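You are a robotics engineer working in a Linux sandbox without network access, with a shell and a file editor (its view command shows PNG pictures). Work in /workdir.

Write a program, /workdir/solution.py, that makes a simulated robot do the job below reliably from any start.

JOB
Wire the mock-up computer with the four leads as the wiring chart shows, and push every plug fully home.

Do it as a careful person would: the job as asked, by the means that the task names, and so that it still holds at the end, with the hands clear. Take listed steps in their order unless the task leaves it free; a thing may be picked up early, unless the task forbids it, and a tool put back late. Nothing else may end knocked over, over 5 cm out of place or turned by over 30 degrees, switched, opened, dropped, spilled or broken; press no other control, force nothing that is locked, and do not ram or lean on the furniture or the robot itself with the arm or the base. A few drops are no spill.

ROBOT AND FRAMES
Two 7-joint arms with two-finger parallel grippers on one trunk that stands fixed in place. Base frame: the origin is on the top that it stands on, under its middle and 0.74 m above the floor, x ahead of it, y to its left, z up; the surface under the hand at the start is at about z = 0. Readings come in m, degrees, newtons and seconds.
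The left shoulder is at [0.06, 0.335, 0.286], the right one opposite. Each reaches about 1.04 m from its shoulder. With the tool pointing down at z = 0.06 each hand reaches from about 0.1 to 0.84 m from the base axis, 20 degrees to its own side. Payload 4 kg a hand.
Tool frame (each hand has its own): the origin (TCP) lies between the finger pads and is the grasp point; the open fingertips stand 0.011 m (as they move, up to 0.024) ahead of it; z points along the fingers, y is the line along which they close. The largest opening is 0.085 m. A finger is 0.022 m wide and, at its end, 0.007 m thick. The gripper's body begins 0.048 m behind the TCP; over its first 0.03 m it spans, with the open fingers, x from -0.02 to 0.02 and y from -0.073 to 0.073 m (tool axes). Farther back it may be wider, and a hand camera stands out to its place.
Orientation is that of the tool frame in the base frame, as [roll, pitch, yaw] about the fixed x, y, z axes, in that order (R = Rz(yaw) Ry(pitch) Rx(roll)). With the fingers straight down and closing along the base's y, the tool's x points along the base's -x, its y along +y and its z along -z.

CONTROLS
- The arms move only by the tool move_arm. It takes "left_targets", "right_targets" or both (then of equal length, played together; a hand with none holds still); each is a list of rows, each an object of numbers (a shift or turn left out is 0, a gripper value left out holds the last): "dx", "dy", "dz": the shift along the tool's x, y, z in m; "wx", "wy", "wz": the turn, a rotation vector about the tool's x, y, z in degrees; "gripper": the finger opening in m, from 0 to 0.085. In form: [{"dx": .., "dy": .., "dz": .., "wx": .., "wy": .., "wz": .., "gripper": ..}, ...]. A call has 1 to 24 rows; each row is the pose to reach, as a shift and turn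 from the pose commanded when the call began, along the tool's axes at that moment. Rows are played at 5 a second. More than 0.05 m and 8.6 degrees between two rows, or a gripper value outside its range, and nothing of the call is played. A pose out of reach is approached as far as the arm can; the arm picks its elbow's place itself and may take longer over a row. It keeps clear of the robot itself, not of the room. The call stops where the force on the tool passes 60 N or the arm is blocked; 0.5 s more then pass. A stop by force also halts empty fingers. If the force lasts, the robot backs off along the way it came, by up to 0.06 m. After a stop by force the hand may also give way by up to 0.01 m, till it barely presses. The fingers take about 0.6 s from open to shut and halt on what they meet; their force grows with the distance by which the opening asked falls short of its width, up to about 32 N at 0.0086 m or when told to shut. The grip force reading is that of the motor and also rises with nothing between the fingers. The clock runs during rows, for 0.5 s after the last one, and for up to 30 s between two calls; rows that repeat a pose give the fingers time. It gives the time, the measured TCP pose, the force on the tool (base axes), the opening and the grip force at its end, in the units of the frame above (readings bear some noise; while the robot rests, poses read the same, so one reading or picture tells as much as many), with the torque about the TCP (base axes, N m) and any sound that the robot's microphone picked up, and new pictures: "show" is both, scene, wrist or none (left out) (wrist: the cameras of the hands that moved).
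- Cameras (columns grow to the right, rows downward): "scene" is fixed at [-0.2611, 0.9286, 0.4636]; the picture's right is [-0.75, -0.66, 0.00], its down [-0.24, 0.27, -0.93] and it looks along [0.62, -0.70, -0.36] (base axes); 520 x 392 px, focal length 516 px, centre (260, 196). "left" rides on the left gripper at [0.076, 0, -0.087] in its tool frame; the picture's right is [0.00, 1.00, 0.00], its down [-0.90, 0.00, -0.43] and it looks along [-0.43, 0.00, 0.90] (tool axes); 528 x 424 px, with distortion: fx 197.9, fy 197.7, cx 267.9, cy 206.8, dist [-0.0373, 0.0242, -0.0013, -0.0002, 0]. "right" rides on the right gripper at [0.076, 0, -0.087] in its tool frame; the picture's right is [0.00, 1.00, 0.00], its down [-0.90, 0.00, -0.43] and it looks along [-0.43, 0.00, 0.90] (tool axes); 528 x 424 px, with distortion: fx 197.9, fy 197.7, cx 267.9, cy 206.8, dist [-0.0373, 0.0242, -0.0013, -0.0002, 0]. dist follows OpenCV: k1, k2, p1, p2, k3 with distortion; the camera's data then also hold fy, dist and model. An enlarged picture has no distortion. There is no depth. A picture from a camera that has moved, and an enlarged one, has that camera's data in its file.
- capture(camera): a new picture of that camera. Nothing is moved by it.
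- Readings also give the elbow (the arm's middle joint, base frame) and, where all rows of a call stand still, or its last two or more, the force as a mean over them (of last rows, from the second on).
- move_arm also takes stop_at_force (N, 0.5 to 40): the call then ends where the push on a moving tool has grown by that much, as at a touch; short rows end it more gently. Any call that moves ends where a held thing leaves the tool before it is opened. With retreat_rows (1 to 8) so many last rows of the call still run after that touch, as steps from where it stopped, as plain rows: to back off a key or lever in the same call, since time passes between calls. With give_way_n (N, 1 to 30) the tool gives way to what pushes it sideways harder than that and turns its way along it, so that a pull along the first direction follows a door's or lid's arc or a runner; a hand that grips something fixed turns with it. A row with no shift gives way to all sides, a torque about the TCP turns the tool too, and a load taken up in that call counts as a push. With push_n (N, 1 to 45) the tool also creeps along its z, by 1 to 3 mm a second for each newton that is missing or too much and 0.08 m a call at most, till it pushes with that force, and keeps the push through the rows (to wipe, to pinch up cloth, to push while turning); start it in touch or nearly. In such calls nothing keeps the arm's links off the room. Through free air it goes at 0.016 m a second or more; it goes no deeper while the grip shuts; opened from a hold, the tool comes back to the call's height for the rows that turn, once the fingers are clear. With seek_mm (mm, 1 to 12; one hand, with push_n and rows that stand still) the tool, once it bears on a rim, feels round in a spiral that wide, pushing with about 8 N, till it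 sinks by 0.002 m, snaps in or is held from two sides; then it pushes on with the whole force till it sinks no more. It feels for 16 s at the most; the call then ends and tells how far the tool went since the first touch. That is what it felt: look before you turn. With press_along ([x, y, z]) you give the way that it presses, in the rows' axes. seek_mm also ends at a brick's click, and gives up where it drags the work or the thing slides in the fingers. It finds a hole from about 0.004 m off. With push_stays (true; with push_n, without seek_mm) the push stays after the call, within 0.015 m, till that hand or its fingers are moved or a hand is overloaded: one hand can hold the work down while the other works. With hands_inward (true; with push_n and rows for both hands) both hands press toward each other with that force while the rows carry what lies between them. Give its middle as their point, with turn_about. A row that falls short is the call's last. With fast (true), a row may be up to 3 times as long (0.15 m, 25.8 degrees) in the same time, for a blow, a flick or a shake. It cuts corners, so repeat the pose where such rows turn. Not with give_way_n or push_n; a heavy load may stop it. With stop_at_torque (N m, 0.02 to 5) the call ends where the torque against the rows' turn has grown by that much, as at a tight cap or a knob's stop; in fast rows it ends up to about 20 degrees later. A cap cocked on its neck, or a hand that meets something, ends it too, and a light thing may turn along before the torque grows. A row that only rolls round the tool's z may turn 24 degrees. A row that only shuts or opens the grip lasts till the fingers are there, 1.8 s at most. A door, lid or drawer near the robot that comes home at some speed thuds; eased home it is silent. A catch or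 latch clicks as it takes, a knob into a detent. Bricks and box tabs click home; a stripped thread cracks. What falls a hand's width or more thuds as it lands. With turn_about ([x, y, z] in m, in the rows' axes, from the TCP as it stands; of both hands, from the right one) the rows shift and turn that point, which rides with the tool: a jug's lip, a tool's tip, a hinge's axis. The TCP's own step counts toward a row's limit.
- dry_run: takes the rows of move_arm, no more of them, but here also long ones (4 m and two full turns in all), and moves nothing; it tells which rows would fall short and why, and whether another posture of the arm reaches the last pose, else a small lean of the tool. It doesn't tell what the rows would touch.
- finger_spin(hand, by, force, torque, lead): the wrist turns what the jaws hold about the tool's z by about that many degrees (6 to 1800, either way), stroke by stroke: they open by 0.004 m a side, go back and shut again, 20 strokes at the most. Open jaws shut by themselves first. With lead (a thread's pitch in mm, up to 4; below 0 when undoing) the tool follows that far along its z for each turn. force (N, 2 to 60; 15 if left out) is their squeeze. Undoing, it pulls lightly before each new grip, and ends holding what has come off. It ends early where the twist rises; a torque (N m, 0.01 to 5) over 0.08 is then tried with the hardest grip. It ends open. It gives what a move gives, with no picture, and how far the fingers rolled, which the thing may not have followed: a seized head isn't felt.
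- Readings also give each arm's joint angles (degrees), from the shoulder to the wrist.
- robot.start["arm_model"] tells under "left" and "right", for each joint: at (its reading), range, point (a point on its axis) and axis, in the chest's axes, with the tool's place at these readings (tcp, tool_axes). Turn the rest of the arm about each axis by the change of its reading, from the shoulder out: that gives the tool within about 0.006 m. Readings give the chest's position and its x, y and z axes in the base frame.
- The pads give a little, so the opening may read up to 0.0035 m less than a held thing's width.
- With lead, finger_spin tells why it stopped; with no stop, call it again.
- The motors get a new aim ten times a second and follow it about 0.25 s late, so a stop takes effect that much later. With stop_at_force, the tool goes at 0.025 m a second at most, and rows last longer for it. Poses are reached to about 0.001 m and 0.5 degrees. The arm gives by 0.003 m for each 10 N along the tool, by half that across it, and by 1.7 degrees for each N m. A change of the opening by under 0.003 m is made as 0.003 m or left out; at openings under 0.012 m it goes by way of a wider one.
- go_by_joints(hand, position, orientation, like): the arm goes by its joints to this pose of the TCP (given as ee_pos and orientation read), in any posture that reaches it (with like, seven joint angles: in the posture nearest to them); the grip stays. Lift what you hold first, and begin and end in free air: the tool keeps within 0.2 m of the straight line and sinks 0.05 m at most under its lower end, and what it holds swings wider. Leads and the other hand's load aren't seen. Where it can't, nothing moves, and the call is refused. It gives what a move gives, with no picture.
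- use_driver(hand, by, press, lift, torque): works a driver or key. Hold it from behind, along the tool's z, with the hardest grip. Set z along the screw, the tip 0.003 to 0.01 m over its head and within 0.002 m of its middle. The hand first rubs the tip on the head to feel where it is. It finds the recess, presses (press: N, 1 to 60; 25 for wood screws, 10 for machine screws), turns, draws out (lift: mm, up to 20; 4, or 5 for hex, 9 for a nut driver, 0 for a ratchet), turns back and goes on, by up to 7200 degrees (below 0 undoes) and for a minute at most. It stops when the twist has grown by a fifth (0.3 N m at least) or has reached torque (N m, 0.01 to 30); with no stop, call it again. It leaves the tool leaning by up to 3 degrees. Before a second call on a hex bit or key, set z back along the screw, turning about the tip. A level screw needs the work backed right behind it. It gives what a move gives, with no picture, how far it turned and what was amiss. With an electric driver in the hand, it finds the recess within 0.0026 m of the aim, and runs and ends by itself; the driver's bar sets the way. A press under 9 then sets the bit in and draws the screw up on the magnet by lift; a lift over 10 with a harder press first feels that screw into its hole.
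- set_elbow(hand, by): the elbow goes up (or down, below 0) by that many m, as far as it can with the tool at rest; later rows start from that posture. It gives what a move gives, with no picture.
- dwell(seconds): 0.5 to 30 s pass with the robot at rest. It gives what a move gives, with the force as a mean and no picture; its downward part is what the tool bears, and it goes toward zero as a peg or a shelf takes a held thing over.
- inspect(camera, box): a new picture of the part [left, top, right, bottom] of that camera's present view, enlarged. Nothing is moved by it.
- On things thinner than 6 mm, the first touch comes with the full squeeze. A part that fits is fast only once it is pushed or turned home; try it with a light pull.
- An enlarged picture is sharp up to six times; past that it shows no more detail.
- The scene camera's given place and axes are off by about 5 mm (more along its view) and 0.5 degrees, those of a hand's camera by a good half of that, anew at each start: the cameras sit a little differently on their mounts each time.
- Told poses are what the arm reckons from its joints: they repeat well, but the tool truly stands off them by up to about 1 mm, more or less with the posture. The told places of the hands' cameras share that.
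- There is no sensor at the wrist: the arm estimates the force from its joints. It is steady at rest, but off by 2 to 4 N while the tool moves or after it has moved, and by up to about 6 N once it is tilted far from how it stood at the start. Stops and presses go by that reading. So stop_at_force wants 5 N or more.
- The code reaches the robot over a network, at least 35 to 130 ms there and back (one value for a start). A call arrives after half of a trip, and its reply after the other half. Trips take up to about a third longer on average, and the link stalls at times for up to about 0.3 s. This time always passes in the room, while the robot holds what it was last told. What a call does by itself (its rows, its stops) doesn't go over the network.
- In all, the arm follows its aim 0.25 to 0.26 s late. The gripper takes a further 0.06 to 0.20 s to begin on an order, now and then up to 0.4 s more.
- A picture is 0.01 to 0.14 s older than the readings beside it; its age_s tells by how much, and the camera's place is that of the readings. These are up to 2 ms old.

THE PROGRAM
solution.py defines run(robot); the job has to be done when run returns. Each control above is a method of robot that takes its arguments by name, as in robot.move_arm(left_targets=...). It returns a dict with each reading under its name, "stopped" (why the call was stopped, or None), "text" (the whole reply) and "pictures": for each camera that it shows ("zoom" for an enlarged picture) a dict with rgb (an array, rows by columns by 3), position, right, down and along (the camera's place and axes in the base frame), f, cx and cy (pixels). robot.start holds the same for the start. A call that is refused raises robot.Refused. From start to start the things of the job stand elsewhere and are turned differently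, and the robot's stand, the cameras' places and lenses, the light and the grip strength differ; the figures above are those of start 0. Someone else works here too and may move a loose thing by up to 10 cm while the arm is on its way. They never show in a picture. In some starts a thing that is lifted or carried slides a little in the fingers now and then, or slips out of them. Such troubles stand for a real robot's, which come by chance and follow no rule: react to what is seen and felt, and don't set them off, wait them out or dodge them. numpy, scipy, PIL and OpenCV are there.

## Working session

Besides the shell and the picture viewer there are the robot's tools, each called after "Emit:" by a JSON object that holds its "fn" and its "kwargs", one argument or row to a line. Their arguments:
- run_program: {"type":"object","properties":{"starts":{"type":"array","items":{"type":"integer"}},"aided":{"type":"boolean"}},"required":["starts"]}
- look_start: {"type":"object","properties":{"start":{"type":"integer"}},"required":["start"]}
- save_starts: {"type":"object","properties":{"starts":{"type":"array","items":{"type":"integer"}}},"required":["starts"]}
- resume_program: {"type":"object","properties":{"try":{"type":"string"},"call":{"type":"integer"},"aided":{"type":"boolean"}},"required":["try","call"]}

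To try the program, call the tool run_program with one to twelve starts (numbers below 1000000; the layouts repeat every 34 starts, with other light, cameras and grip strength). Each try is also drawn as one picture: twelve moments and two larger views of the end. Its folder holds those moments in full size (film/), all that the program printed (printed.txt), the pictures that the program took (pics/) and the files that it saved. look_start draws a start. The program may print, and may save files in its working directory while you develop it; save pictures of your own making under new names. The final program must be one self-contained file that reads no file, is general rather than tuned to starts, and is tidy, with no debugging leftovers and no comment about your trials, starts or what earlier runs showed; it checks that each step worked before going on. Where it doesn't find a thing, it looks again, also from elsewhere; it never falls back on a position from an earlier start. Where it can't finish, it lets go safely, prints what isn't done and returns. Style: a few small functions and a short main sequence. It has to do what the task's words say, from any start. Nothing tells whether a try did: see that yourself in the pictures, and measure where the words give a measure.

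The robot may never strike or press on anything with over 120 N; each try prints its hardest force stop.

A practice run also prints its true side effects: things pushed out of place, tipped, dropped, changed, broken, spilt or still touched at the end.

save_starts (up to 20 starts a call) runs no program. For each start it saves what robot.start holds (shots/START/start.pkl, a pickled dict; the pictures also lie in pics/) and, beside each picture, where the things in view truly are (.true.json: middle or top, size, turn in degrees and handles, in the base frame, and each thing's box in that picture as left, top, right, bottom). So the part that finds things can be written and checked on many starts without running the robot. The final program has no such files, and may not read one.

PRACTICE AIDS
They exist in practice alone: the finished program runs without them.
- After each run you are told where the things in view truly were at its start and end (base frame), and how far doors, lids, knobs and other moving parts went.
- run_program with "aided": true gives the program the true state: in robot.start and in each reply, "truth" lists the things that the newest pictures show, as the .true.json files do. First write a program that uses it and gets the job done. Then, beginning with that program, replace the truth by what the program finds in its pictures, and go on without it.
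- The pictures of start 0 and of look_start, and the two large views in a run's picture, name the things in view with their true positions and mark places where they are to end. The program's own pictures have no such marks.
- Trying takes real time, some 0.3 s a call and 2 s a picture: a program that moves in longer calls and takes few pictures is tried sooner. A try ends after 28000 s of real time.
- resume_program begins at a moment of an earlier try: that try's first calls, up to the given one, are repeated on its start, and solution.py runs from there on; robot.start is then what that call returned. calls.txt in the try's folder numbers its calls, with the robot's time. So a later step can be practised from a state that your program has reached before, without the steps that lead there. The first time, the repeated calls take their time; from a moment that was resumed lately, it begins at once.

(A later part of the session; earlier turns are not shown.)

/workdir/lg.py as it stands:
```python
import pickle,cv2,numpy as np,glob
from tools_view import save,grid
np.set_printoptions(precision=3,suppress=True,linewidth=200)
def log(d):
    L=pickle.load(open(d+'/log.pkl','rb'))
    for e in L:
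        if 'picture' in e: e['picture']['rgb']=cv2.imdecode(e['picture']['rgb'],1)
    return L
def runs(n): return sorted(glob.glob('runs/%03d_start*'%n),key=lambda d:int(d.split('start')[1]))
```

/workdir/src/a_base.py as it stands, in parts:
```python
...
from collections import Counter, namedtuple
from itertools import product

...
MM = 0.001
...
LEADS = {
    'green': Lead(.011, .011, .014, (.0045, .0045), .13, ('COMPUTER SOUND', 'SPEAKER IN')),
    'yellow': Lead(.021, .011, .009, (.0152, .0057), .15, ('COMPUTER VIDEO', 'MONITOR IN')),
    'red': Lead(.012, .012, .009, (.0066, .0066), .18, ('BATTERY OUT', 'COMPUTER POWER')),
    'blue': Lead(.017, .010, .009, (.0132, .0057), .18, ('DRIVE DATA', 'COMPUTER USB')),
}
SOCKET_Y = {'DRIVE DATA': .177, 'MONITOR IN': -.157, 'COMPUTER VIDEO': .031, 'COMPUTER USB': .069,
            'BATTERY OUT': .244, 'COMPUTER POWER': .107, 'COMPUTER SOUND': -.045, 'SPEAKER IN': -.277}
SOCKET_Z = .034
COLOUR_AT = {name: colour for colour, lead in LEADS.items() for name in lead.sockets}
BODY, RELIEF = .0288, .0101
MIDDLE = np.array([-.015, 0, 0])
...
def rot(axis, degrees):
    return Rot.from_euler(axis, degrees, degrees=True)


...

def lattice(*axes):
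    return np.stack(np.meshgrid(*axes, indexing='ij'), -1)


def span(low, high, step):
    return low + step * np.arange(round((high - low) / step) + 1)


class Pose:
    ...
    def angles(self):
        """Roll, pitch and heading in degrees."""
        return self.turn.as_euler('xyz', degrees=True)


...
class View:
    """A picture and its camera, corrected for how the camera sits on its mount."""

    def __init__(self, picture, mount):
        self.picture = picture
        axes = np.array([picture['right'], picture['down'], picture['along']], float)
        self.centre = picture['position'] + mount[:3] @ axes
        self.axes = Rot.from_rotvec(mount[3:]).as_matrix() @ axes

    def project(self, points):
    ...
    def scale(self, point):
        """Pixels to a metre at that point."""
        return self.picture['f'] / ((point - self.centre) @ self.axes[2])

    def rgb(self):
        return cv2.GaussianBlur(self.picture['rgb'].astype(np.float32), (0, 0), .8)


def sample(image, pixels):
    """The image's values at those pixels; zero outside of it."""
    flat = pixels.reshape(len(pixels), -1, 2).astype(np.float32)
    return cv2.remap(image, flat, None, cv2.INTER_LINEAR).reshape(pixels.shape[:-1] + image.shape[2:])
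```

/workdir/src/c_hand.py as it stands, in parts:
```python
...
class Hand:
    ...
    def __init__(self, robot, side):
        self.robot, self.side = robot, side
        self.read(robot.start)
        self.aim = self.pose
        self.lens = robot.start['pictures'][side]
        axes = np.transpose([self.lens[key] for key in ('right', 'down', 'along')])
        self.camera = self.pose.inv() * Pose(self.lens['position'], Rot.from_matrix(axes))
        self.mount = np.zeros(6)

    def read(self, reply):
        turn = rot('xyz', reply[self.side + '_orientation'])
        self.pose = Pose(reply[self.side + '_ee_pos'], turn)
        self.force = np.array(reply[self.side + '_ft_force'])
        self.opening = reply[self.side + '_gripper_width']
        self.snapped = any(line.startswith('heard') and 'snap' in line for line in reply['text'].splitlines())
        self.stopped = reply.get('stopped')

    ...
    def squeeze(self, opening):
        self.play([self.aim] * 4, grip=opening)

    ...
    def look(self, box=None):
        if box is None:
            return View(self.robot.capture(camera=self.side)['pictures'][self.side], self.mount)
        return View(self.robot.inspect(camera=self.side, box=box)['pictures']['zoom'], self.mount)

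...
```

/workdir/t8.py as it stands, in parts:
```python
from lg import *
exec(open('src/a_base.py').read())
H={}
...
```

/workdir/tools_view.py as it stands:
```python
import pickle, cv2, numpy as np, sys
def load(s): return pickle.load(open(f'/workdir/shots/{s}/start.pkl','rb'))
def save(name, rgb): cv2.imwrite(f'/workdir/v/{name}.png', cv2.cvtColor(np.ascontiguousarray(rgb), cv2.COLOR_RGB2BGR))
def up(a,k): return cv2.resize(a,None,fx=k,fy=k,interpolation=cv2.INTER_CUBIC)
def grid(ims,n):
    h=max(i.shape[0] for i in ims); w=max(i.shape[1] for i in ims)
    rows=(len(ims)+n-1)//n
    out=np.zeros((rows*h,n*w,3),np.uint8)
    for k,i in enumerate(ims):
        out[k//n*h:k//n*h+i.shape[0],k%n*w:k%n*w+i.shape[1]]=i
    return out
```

View /workdir/v/a.png

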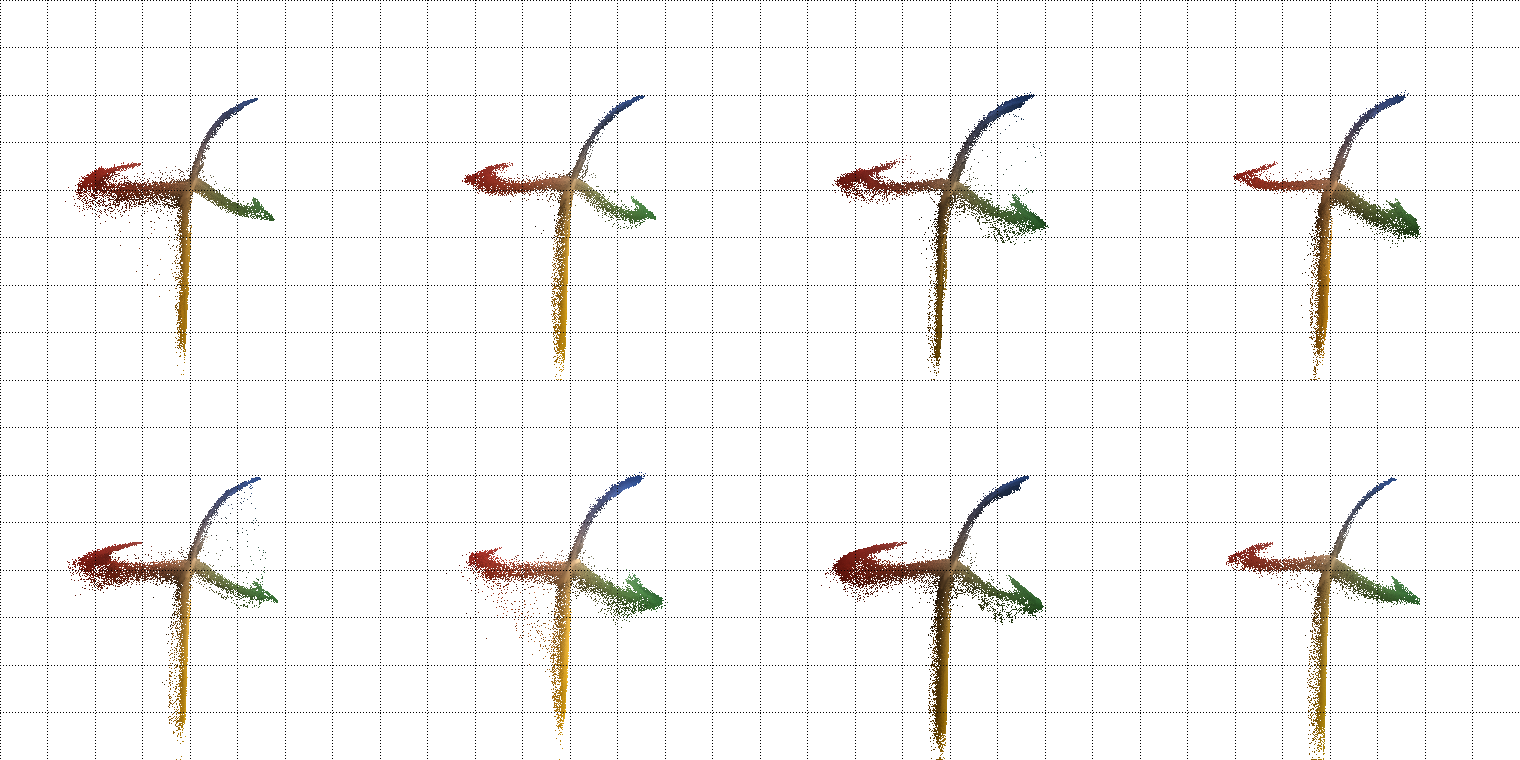

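```bash
cd /workdir && python - <<'EOF'
s=open('src/a_base.py').read()
s=s.replace('''    def __init__(self, picture, mount):
        self.picture = picture
''','''    def __init__(self, picture, mount, wood=None):
        self.picture, self.wood = picture, wood
''')
s=s.replace('''    def rgb(self):
        return cv2.GaussianBlur(self.picture['rgb'].astype(np.float32), (0, 0), .8)
''','''    @cached_property
    def rgb(self):
        return cv2.GaussianBlur(self.picture['rgb'].astype(np.float32), (0, 0), .8)

    @cached_property
    def masks(self):
        """For each lead's colour the pixels that have it, judged against the bench's wood."""
        red, green, blue = np.moveaxis(np.log((self.rgb + 4) / self.wood), -1, 0)
        u, v = green - red, blue - green
        masks = {'red': (u < -.38) & (v > -.3), 'green': (u > .3) & (v < .15),
                 'blue': (u > .2) & (v > .5), 'yellow': (v < -.33) & (u > .15 * v - .1) & (u < .25)}
        return {colour: mask.astype(np.float32) for colour, mask in masks.items()}

    def tint(self, colour):
        """An image that is high on that colour and about zero on the wood, in light or shade."""
        weights = {'red': (1, -1, 0), 'green': (-1, 1, 0), 'blue': (-.5, -.5, 1), 'yellow': (0, 1, -1)}
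        return np.float32(self.rgb / self.wood @ weights[colour])

    def shows(self, colour, points):
        return sample(self.masks[colour], self.project(points))
''')
s=s.replace("from itertools import product","from functools import cached_property\nfrom itertools import product")
s=s.replace('''def lattice(*axes):
    return np.stack(np.meshgrid(*axes, indexing='ij'), -1)
''','''def lattice(*axes):
    """All combinations of the values; an axis with a single value takes no dimension."""
    return np.stack(np.meshgrid(*axes, indexing='ij'), -1).squeeze()
''')
open('src/a_base.py','w').write(s)
s=open('src/c_hand.py').read()
s=s.replace("self.mount = np.zeros(6)","self.mount, self.wood = np.zeros(6), None")
s=s.replace("['pictures'][self.side], self.mount)","['pictures'][self.side], self.mount, self.wood)").replace("['pictures']['zoom'], self.mount)","['pictures']['zoom'], self.mount, self.wood)")
open('src/c_hand.py','w').write(s)
EOF
cat > src/b_see.py <<'EOF'
# ---------------------------------------------------------------- seeing the rig

def unit_points(right, left):
    """Points just inside and just outside the outline of a unit, as seen from above and in front."""
    across, gaps = span(right + .008, left - .008, .01), (.0015, .004, .008)
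    inside, outside = [], []
    for gap in gaps:
        for points, off in ((inside, gap), (outside, -gap)):
            points += [(0, y, .015 + off) for y in across] + [(.066 - off, y, .063) for y in across]
            middle = np.sign(right + left)
            points += [(x, (left if middle > 0 else right) - middle * off, .063) for x in span(.008, .058, .01)]
            points += [(0, (right if middle > 0 else left) + middle * off, z) for z in span(.02, .058, .008)]
    return np.array(inside), np.array(outside)


def match_rig(view, around, reach, step, headings):
    """The rig's pose that best fits its blue battery and its green speaker, and how well (0 to 1)."""
    places = (around.at + lattice(span(-reach[0], reach[0], step), span(-reach[1], reach[1], step), 0))
    places = places.reshape(-1, 1, 3)
    best = []
    for heading in headings:
        turn, fits = rot('z', heading), []
        for colour, edges in (('blue', (.222, .307)), ('green', (-.310, -.244))):
            inside, outside = (view.shows(colour, places + turn.apply(points)).mean(1)
                               for points in unit_points(*edges))
            fits.append(np.clip(inside - outside, 0, 1))
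        fit = np.sqrt(fits[0] * fits[1])
        best.append((Pose(places[fit.argmax(), 0], turn), fit.max()))
    return max(best, key=lambda found: found[1])


def socket_pose(rig, socket):
    return rig * Pose([0, SOCKET_Y[socket], SOCKET_Z])


def match_socket(view, rig, socket, reach):
    """The middle of a socket, a dark hole in a light rim, and how well it matches (0 to 1)."""
    step, rim = .1 * MM, .7 * MM
    wide, high = np.array(LEADS[COLOUR_AT[socket]].hole) / 2

    def patch(margin):
        return lattice(0, span(-wide - margin, wide + margin, step), span(-high - margin, high + margin, step))

    _, y, z = np.moveaxis(np.abs(patch(MM)), -1, 0)
    beyond = np.hypot(y, z) - wide if wide == high else np.maximum(y - wide, z - high)
    pattern = cv2.GaussianBlur(np.float32((beyond > 0) & (beyond < rim)), (0, 0), 1.2)
    used = np.float32((beyond > -1.5 * MM) & (beyond < rim))
    face = socket_pose(rig, socket)
    grey = sample(view.rgb.mean(2), view.project(face(patch(MM + reach))))
    fit = np.nan_to_num(cv2.matchTemplate(grey, pattern, cv2.TM_CCOEFF_NORMED, mask=used), posinf=0, neginf=0)
    peak = np.array(np.unravel_index(fit.argmax(), fit.shape))
    return face(np.r_[0, peak * step - reach]), fit.max()


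def adjust(rough, sightings):
    """The rig's pose and the camera's mounting error that best explain the sockets seen so far."""
    spread = np.r_[[2 * MM] * 3, np.radians([.3] * 3), 5 * MM, 5 * MM, 1.]

    def unpack(values):
        values = values * spread
        return Pose(rough.at + [*values[6:8], 0], rot('z', values[8]) * rough.turn), values[:6]

    def misses(values):
        rig, mount = unpack(values)
        result = [values]
        for socket, picture, pixel in sightings:
            view, point = View(picture, mount), socket_pose(rig, socket).at
            result.append((view.project(point) - pixel) / view.scale(point) / (.15 * MM))
        return np.concatenate(result)

    return unpack(least_squares(misses, np.zeros(9), loss='soft_l1', f_scale=2).x)


# ---------------------------------------------------------------- seeing plugs and cables

def match_plug(mask, width, headings):
    """For a map with a cell to the millimetre: how well a plug's middle fits at each cell, and its heading."""
    cells = lattice(span(-.04, .04, MM), span(-.04, .04, MM), 0)
    fits = []
    for heading in headings:
        x, y, _ = np.moveaxis(Pose(MIDDLE, rot('z', -heading))(cells), -1, 0)
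        y = np.abs(y)
        body = (x < 0) & (x > -BODY) & (y < width / 2)
        tail = (x < -BODY - 2 * MM) & (x > -.048) & (y < 2 * MM)
        front = (x > 3 * MM) & (x < .011) & (y < 5 * MM)
        sides = (x < 0) & (x > -BODY) & (y > width / 2 + 3 * MM) & (y < width / 2 + 7 * MM)
        neck = (x < -BODY - 4 * MM) & (x > -.046) & (y > 6.5 * MM) & (y < .012)
        parts = ((body, .8), (tail, .2), (front, -.3), (sides, -.5), (neck, -.3))
        pattern = sum(weight * part / part.sum() for part, weight in parts)
        fits.append(cv2.filter2D(mask, -1, np.float32(pattern), borderType=cv2.BORDER_CONSTANT))
    return np.max(fits, 0), np.asarray(headings)[np.argmax(fits, 0)]


def plug_at(middle, heading):
    return Pose(middle, rot('z', heading)) * Pose(-MIDDLE)


def plug_corners(lead):
    """The corners of a plug's body and of its strain relief."""
    def octagon(x, shrink, bevel):
        wide, high = lead.width / 2 - shrink - .15 * MM, lead.height / 2 - shrink - .1 * MM
        return [(x, a * (wide - cut), b * (high - bevel + cut)) for a, b, cut in product((1, -1), (1, -1), (0, bevel))]

    def circle(x, radius):
        return [(x, radius * np.cos(angle), radius * np.sin(angle)) for angle in np.arange(16) * np.pi / 8]

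    body = octagon(0, 0, 1.45 * MM) + octagon(2.1 * MM - BODY, 0, 1.45 * MM) + octagon(-BODY, 1.2 * MM, 1.7 * MM)
    return np.array(body), np.array(circle(-BODY, 3.75 * MM) + circle(-BODY - RELIEF, 2.7 * MM))


def outline(view, lead, plug):
    """Points of the plug along its outline in the picture, and the outline's outward directions there."""
    hulls = []
    for corners in plug_corners(lead):
        pixels = np.float32(view.project(plug(corners)))
        order = cv2.convexHull(pixels, returnPoints=False)[:, 0]
        hulls.append((corners[order], pixels[order]))
    points, outward = [], []
    for (corners, pixels), (_, other) in zip(hulls, hulls[::-1]):
        for a, b, start, end in zip(corners, np.roll(corners, -1, 0), pixels, np.roll(pixels, -1, 0)):
            count = max(1, round(np.linalg.norm(b - a) / MM))
            along = (end - start) / (np.linalg.norm(end - start) + 1e-9)
            for part in (np.arange(count) + .5) / count:
                if cv2.pointPolygonTest(other, (start + part * (end - start)).tolist(), True) < -1.5:
                    points.append(a + part * (b - a))
                    outward.append((along[1], -along[0]))
    return np.array(points), np.array(outward)


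def find_edges(view, colour, pixels, outward, reach):
    """Where the colour ends along each of those directions, and whether it does within reach."""
    steps = span(-reach - 3, reach + 3, .5)
    lines = pixels[:, None] + steps[:, None] * outward[:, None]
    tint, mask = sample(view.tint(colour), lines), sample(view.masks[colour], lines)
    drop = (tint[:, 4:-8] - tint[:, 8:-4]) * (mask[:, :-12] > .5) * (mask[:, 12:] < .5)
    steps = steps[6:-6]
    best = (drop * (1 - .4 * np.abs(steps) / reach)).argmax(1)
    peak = drop[np.arange(len(drop)), best]
    weight = np.clip(drop - peak[:, None] / 2, 0, None) * (np.abs(steps - steps[best, None]) <= 2)
    return pixels + (weight @ steps / (weight.sum(1) + 1e-9))[:, None] * outward, peak > 0


def fit_plug(views, colour, guess, spread, ends_only=False):
    """The plug's pose that fits its outlines, and the share of them that it explains.

    spread tells how far the guess may be off along (mm) and about (degrees) the plug's axes."""
    spread = np.r_[np.array(spread[:3]) * MM, np.radians(spread[3:])]

    def moved(change):
        change = change * spread
        return guess * Pose(MIDDLE + change[:3], Rot.from_rotvec(change[3:])) * Pose(-MIDDLE)

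    def misses(change):
        plug = moved(change)
        return np.concatenate([((view.project(plug(points)) - edges) * outward).sum(1) / view.scale(plug.at)
                               for view, points, outward, edges in seen])

    change = np.zeros(6)
    for reach in np.array([5, 3, 1.5, .8, .6]) * MM:
        plug, seen, total = moved(change), [], 0
        for view in views:
            points, outward = outline(view, LEADS[colour], plug)
            edges, found = find_edges(view, colour, view.project(plug(points)), outward, reach * view.scale(plug.at))
            used = np.abs(points[:, 0] + .014) > (.0125 if ends_only else -1)
            seen.append((view, points[used & found], outward[used & found], edges[used & found]))
            total += used.sum()
        change = least_squares(lambda c: np.r_[np.arcsinh(misses(c) / (.2 * reach)), c], change).x
    return moved(change), (np.abs(misses(change)) < .35 * MM).sum() / total


def measure_plug(views, colour, near):
    """The pose of the plug that lies near that point, from close views, and how well it fits."""
    lead, best = LEADS[colour], []
    for height in span(lead.height / 2, .04, .008):
        cells = lattice(near[0] + span(-.06, .06, MM), near[1] + span(-.06, .06, MM), height)
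        mask = np.mean([view.shows(colour, cells) for view in views], 0)
        fit, heading = match_plug(mask, lead.width, span(-180, 172, 8))
        fit -= 5 * np.linalg.norm((cells - near)[..., :2], axis=-1) + 2 * height
        cell = np.unravel_index(fit.argmax(), fit.shape)
        best.append((fit[cell], plug_at(cells[cell], heading[cell])))
    return fit_plug(views, colour, max(best, key=lambda found: found[0])[1], (5, 5, 5, 15, 15, 8))


EOF
cat > t9.py <<'EOF'
from lg import *
import time,sys
exec(open('src/a_base.py').read()+open('src/b_see.py').read())
for d in runs(12):
    L=log(d); t=[t for e in L for t in e['truth'] if 'chart' in t['name']][0]; O=np.array(t['centre'])*[1,1,0]-[.178,0,0]
    v=View(L[0]['picture'],np.zeros(6)); wood=np.median(sample(v.rgb,v.project(lattice(span(.25,.34,.005),span(.07,.35,.005),0))),(0,1)); v.wood=wood
    t0=time.time(); rig,g=match_rig(v,Pose([.43,.2,0]),(.12,.3),.004,[0]); t1=time.time()
    rig2,g2=match_rig(View(L[1]['picture'],np.zeros(6),wood),rig,(.015,.015),.001,span(-3,3,.5))
    print(d,wood/wood[0],(rig.at-O)[:2]*1000,round(g,2),(rig2.at-O)[:2]*1000,rig2.angles()[2].round(1),t['yaw']+90,round(g2,2),round(t1-t0,1),round(time.time()-t1,1))
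    C=[e for e in L if e['tag']=='close']
    for i in range(0,len(C),3):
        vs=[View(e['picture'],np.zeros(6),wood) for e in C[i:i+3]]; p=vs[1].centre+[.1,0,0]
        tp=min([t for t in C[i]['truth'] if 'plug' in t['name']],key=lambda t:np.linalg.norm((t['centre']-p)[:2])); c=tp['name'].split()[0]
        t0=time.time(); P,g=measure_plug(vs,c,np.array(tp['centre'])+[.004,.004,0])
        print('     ',c,(P([-.024+.009 if c!='green' else -.0125,0,0])-tp['centre'])*1000,P.angles()-[0,90-tp['tilt'],tp['yaw']+90],round(g,2),round(time.time()-t0,1))
EOF
python t9.py
```

```text
runs/012_start1 [1.    0.774 0.524] [6. 1.] 0.48 [ 3. -3.] 1.0 0.0 0.5 1.1 0.4
      yellow [-0.855  0.815  1.87 ] [ 4.076  1.03  -0.233] 0.88 2.9
runs/012_start2 [1.    0.787 0.508] [-6. -3.] 0.43 [-3. -1.] 1.0 0.0 0.67 1.0 0.4
      yellow [-6.059 -1.669  3.326] [ 0.788 -2.831  0.803] 0.55 3.4
runs/012_start4 [1.    0.824 0.579] [-0.  1.] 0.4 [ 3. -1.] 0.5 0.0 0.46 0.8 0.3
      green [ 1.841 -0.702 -2.242] [3.725 0.562 0.657] 0.57 3.3
      yellow [ 1.141 -0.748 -2.182] [-6.175 -1.175  0.329] 0.73 2.9
      blue [ 0.51  -0.13  -1.007] [-7.388 -1.386  0.635] 0.65 3.1
runs/012_start14 [1.    0.747 0.506] [ 4. -1.] 0.58 [ 5. -1.] 0.0 0.0 0.62 1.0 0.4
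      yellow [-2.253  0.923  5.937] [-0.298 -0.382 -0.517] 0.94 3.0
      blue [-2.026  0.042  6.739] [-7.095  0.204 -0.098] 0.86 3.3
runs/012_start15 [1.    0.795 0.568] [-0.  1.] 0.33 [-0.  5.] -0.5 0.0 0.43 0.9 0.4
      yellow [-1.619 -1.052 -3.041] [ 2.378  1.193 -0.517] 0.89 3.1
      red [-2.251 -1.18  -2.566] [-1.261  0.471 -0.67 ] 0.67 3.2
runs/012_start24 [1.    0.788 0.553] [ 6. -3.] 0.57 [ 4. -2.] 0.5 0.0 0.63 0.9 0.5
      green [ 0.785 -0.618  0.623] [-3.634  0.62   0.21 ] 0.82 3.2
      yellow [ 1.096 -1.156  0.547] [-4.743  0.996 -0.026] 0.87 3.2
      blue [ 0.512 -1.681  1.601] [-13.238  -0.875  -0.326] 0.81 2.7
runs/012_start25 [1.    0.787 0.524] [8. 3.] 0.47 [7. 2.] 0.0 0.0 0.6 0.8 0.3
      green [ 1.579 -0.319  2.214] [-1.209  0.528  0.622] 0.84 3.4
      yellow [1.555 0.27  1.706] [-3.061 -0.435 -0.157] 0.93 3.0
      red [ 1.096 -0.885  2.077] [-2.35   0.601  0.338] 0.88 2.6
      blue [ 1.661 -0.273  2.638] [-1.455 -0.857  0.609] 0.9 3.1
runs/012_start33 [1.    0.817 0.537] [-1. 11.] 0.44 [-4. 13.] 0.0 0.0 0.47 0.8 0.3
      yellow [-0.716 -1.791 -3.791] [-3.35   0.212 -0.313] 0.9 2.5
```

```bash
cd /workdir && cat > t10.py <<'EOF'
from lg import *
exec(open('src/a_base.py').read()+open('src/b_see.py').read())
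ims=[]
for d in runs(12):
    L=log(d)
    v=View(L[0]['picture'],np.zeros(6)); wood=np.median(sample(v.rgb,v.project(lattice(span(.25,.34,.005),span(.07,.35,.005),0))),(0,1)); v.wood=wood
    rig,g=match_rig(v,Pose([.43,.2,0]),(.12,.3),.004,[0]); v=View(L[1]['picture'],np.zeros(6),wood)
    rig,g2=match_rig(v,rig,(.015,.015),.001,span(-3,3,.5))
    for c,ed in (('blue', (.222, .307)), ('green', (-.310, -.244))):
        u=v.project(rig([.02,np.mean(ed),.05])).astype(int); a=u-[35,28]; k=5
        im=cv2.resize(v.picture['rgb'][a[1]:a[1]+56,a[0]:a[0]+70],None,fx=k,fy=k,interpolation=cv2.INTER_NEAREST)
        m=cv2.resize(v.masks[c][a[1]:a[1]+56,a[0]:a[0]+70],None,fx=k,fy=k,interpolation=cv2.INTER_NEAREST)
        cv2.drawContours(im,cv2.findContours(m.astype(np.uint8),cv2.RETR_LIST,1)[0],-1,(255,0,255))
        for P,col in zip(unit_points(*ed),((255,255,255),(255,0,0))):
            for q in v.project(rig(P)): cv2.circle(im,tuple(((q-a+.5)*k).astype(int)),1,col,-1)
        ims.append(im[::-1,::-1])
save('a',grid(ims[:12],4))
EOF
python t10.py
```

```text
(no output)
```

View /workdir/v/a.png

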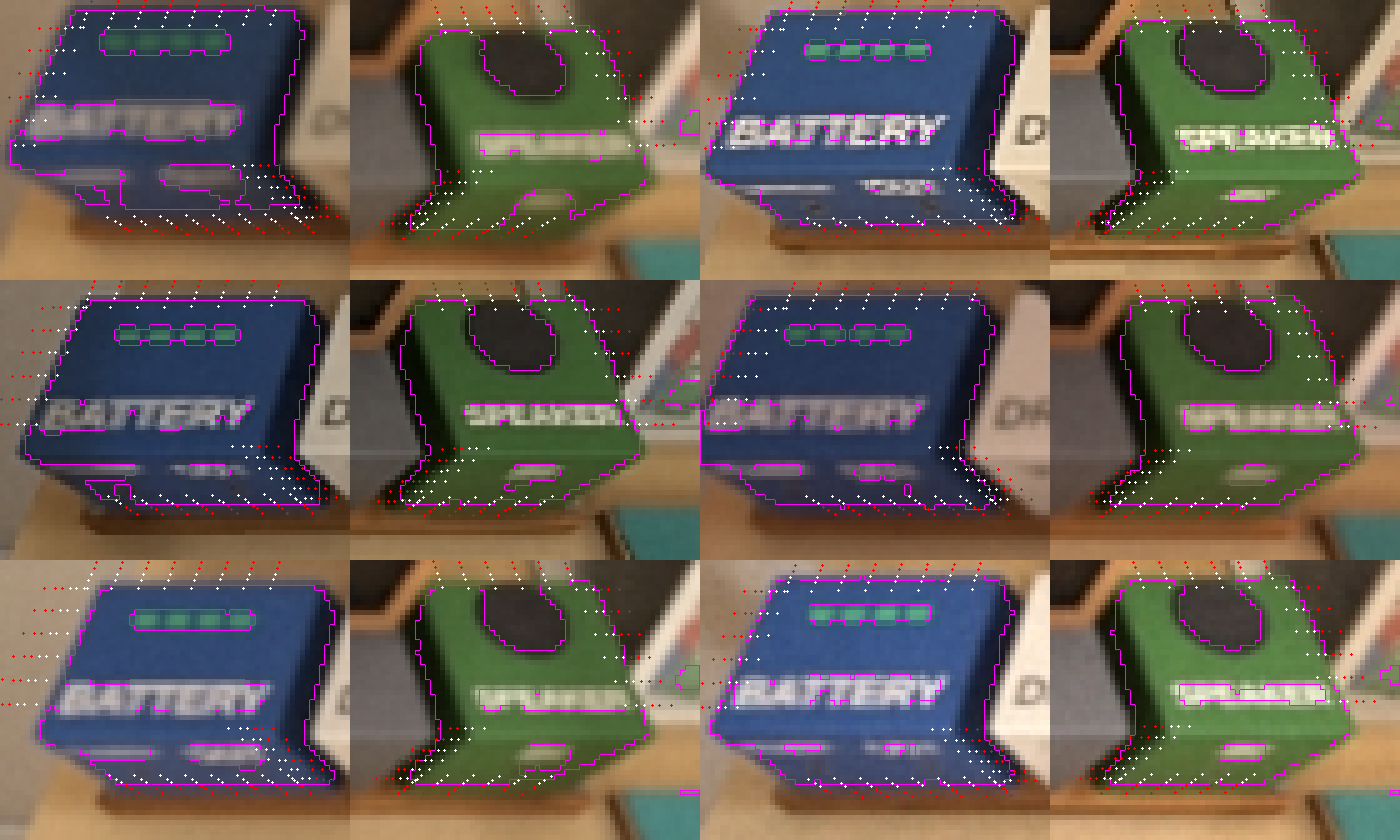

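```bash
cd /workdir && cat > t10.py <<'EOF'
from lg import *
exec(open('src/a_base.py').read()+open('src/b_see.py').read())
for d in runs(12)[:7]:
    L=log(d); t=[t for e in L for t in e['truth'] if 'chart' in t['name']][0]; O=np.array(t['centre'])*[1,1,0]-[.178,0,0]
    v=View(L[0]['picture'],np.zeros(6)); wood=np.median(sample(v.rgb,v.project(lattice(span(.25,.34,.005),span(.07,.35,.005),0))),(0,1))
    v=View(L[1]['picture'],np.zeros(6),wood); out=[]
    for c,(a,b) in (('blue', (.222, .307)), ('green', (-.310, -.244))):
        s=span(-.02,.02,.0005); ys=span(a+.01,b-.01,.005)
        def edge(P): 
            m=v.shows(c,O+P).mean(1); m=m>.5*m.max(); return round(s[np.nonzero(m)[0].max()]*1000,1)
        sg=np.sign(a); e=b if sg>0 else a
        out+=[edge(lattice(0,ys,.015-s).transpose(1,0,2)),edge(lattice(.066+s,ys,.063)),edge(lattice(span(.02,.058,.005),e+sg*s,.063).transpose(1,0,2))]
    print(d,out)
EOF
python t10.py
```

```text
runs/012_start1 [np.float64(-11.0), np.float64(-2.5), np.float64(-3.5), np.float64(-14.0), np.float64(0.5), np.float64(1.5)]
runs/012_start2 [np.float64(11.5), np.float64(-8.0), np.float64(-1.0), np.float64(-2.0), np.float64(-1.5), np.float64(1.5)]
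runs/012_start4 [np.float64(-1.5), np.float64(-4.5), np.float64(-7.5), np.float64(-13.5), np.float64(1.5), np.float64(-4.0)]
runs/012_start14 [np.float64(-10.0), np.float64(3.0), np.float64(5.0), np.float64(-13.0), np.float64(2.0), np.float64(3.5)]
runs/012_start15 [np.float64(-4.5), np.float64(-4.5), np.float64(-8.5), np.float64(4.0), np.float64(-9.0), np.float64(-5.5)]
runs/012_start24 [np.float64(-6.0), np.float64(-1.0), np.float64(-3.5), np.float64(-12.5), np.float64(2.0), np.float64(0.5)]
runs/012_start25 [np.float64(-16.5), np.float64(3.5), np.float64(1.5), np.float64(-15.0), np.float64(1.5), np.float64(-3.5)]
```

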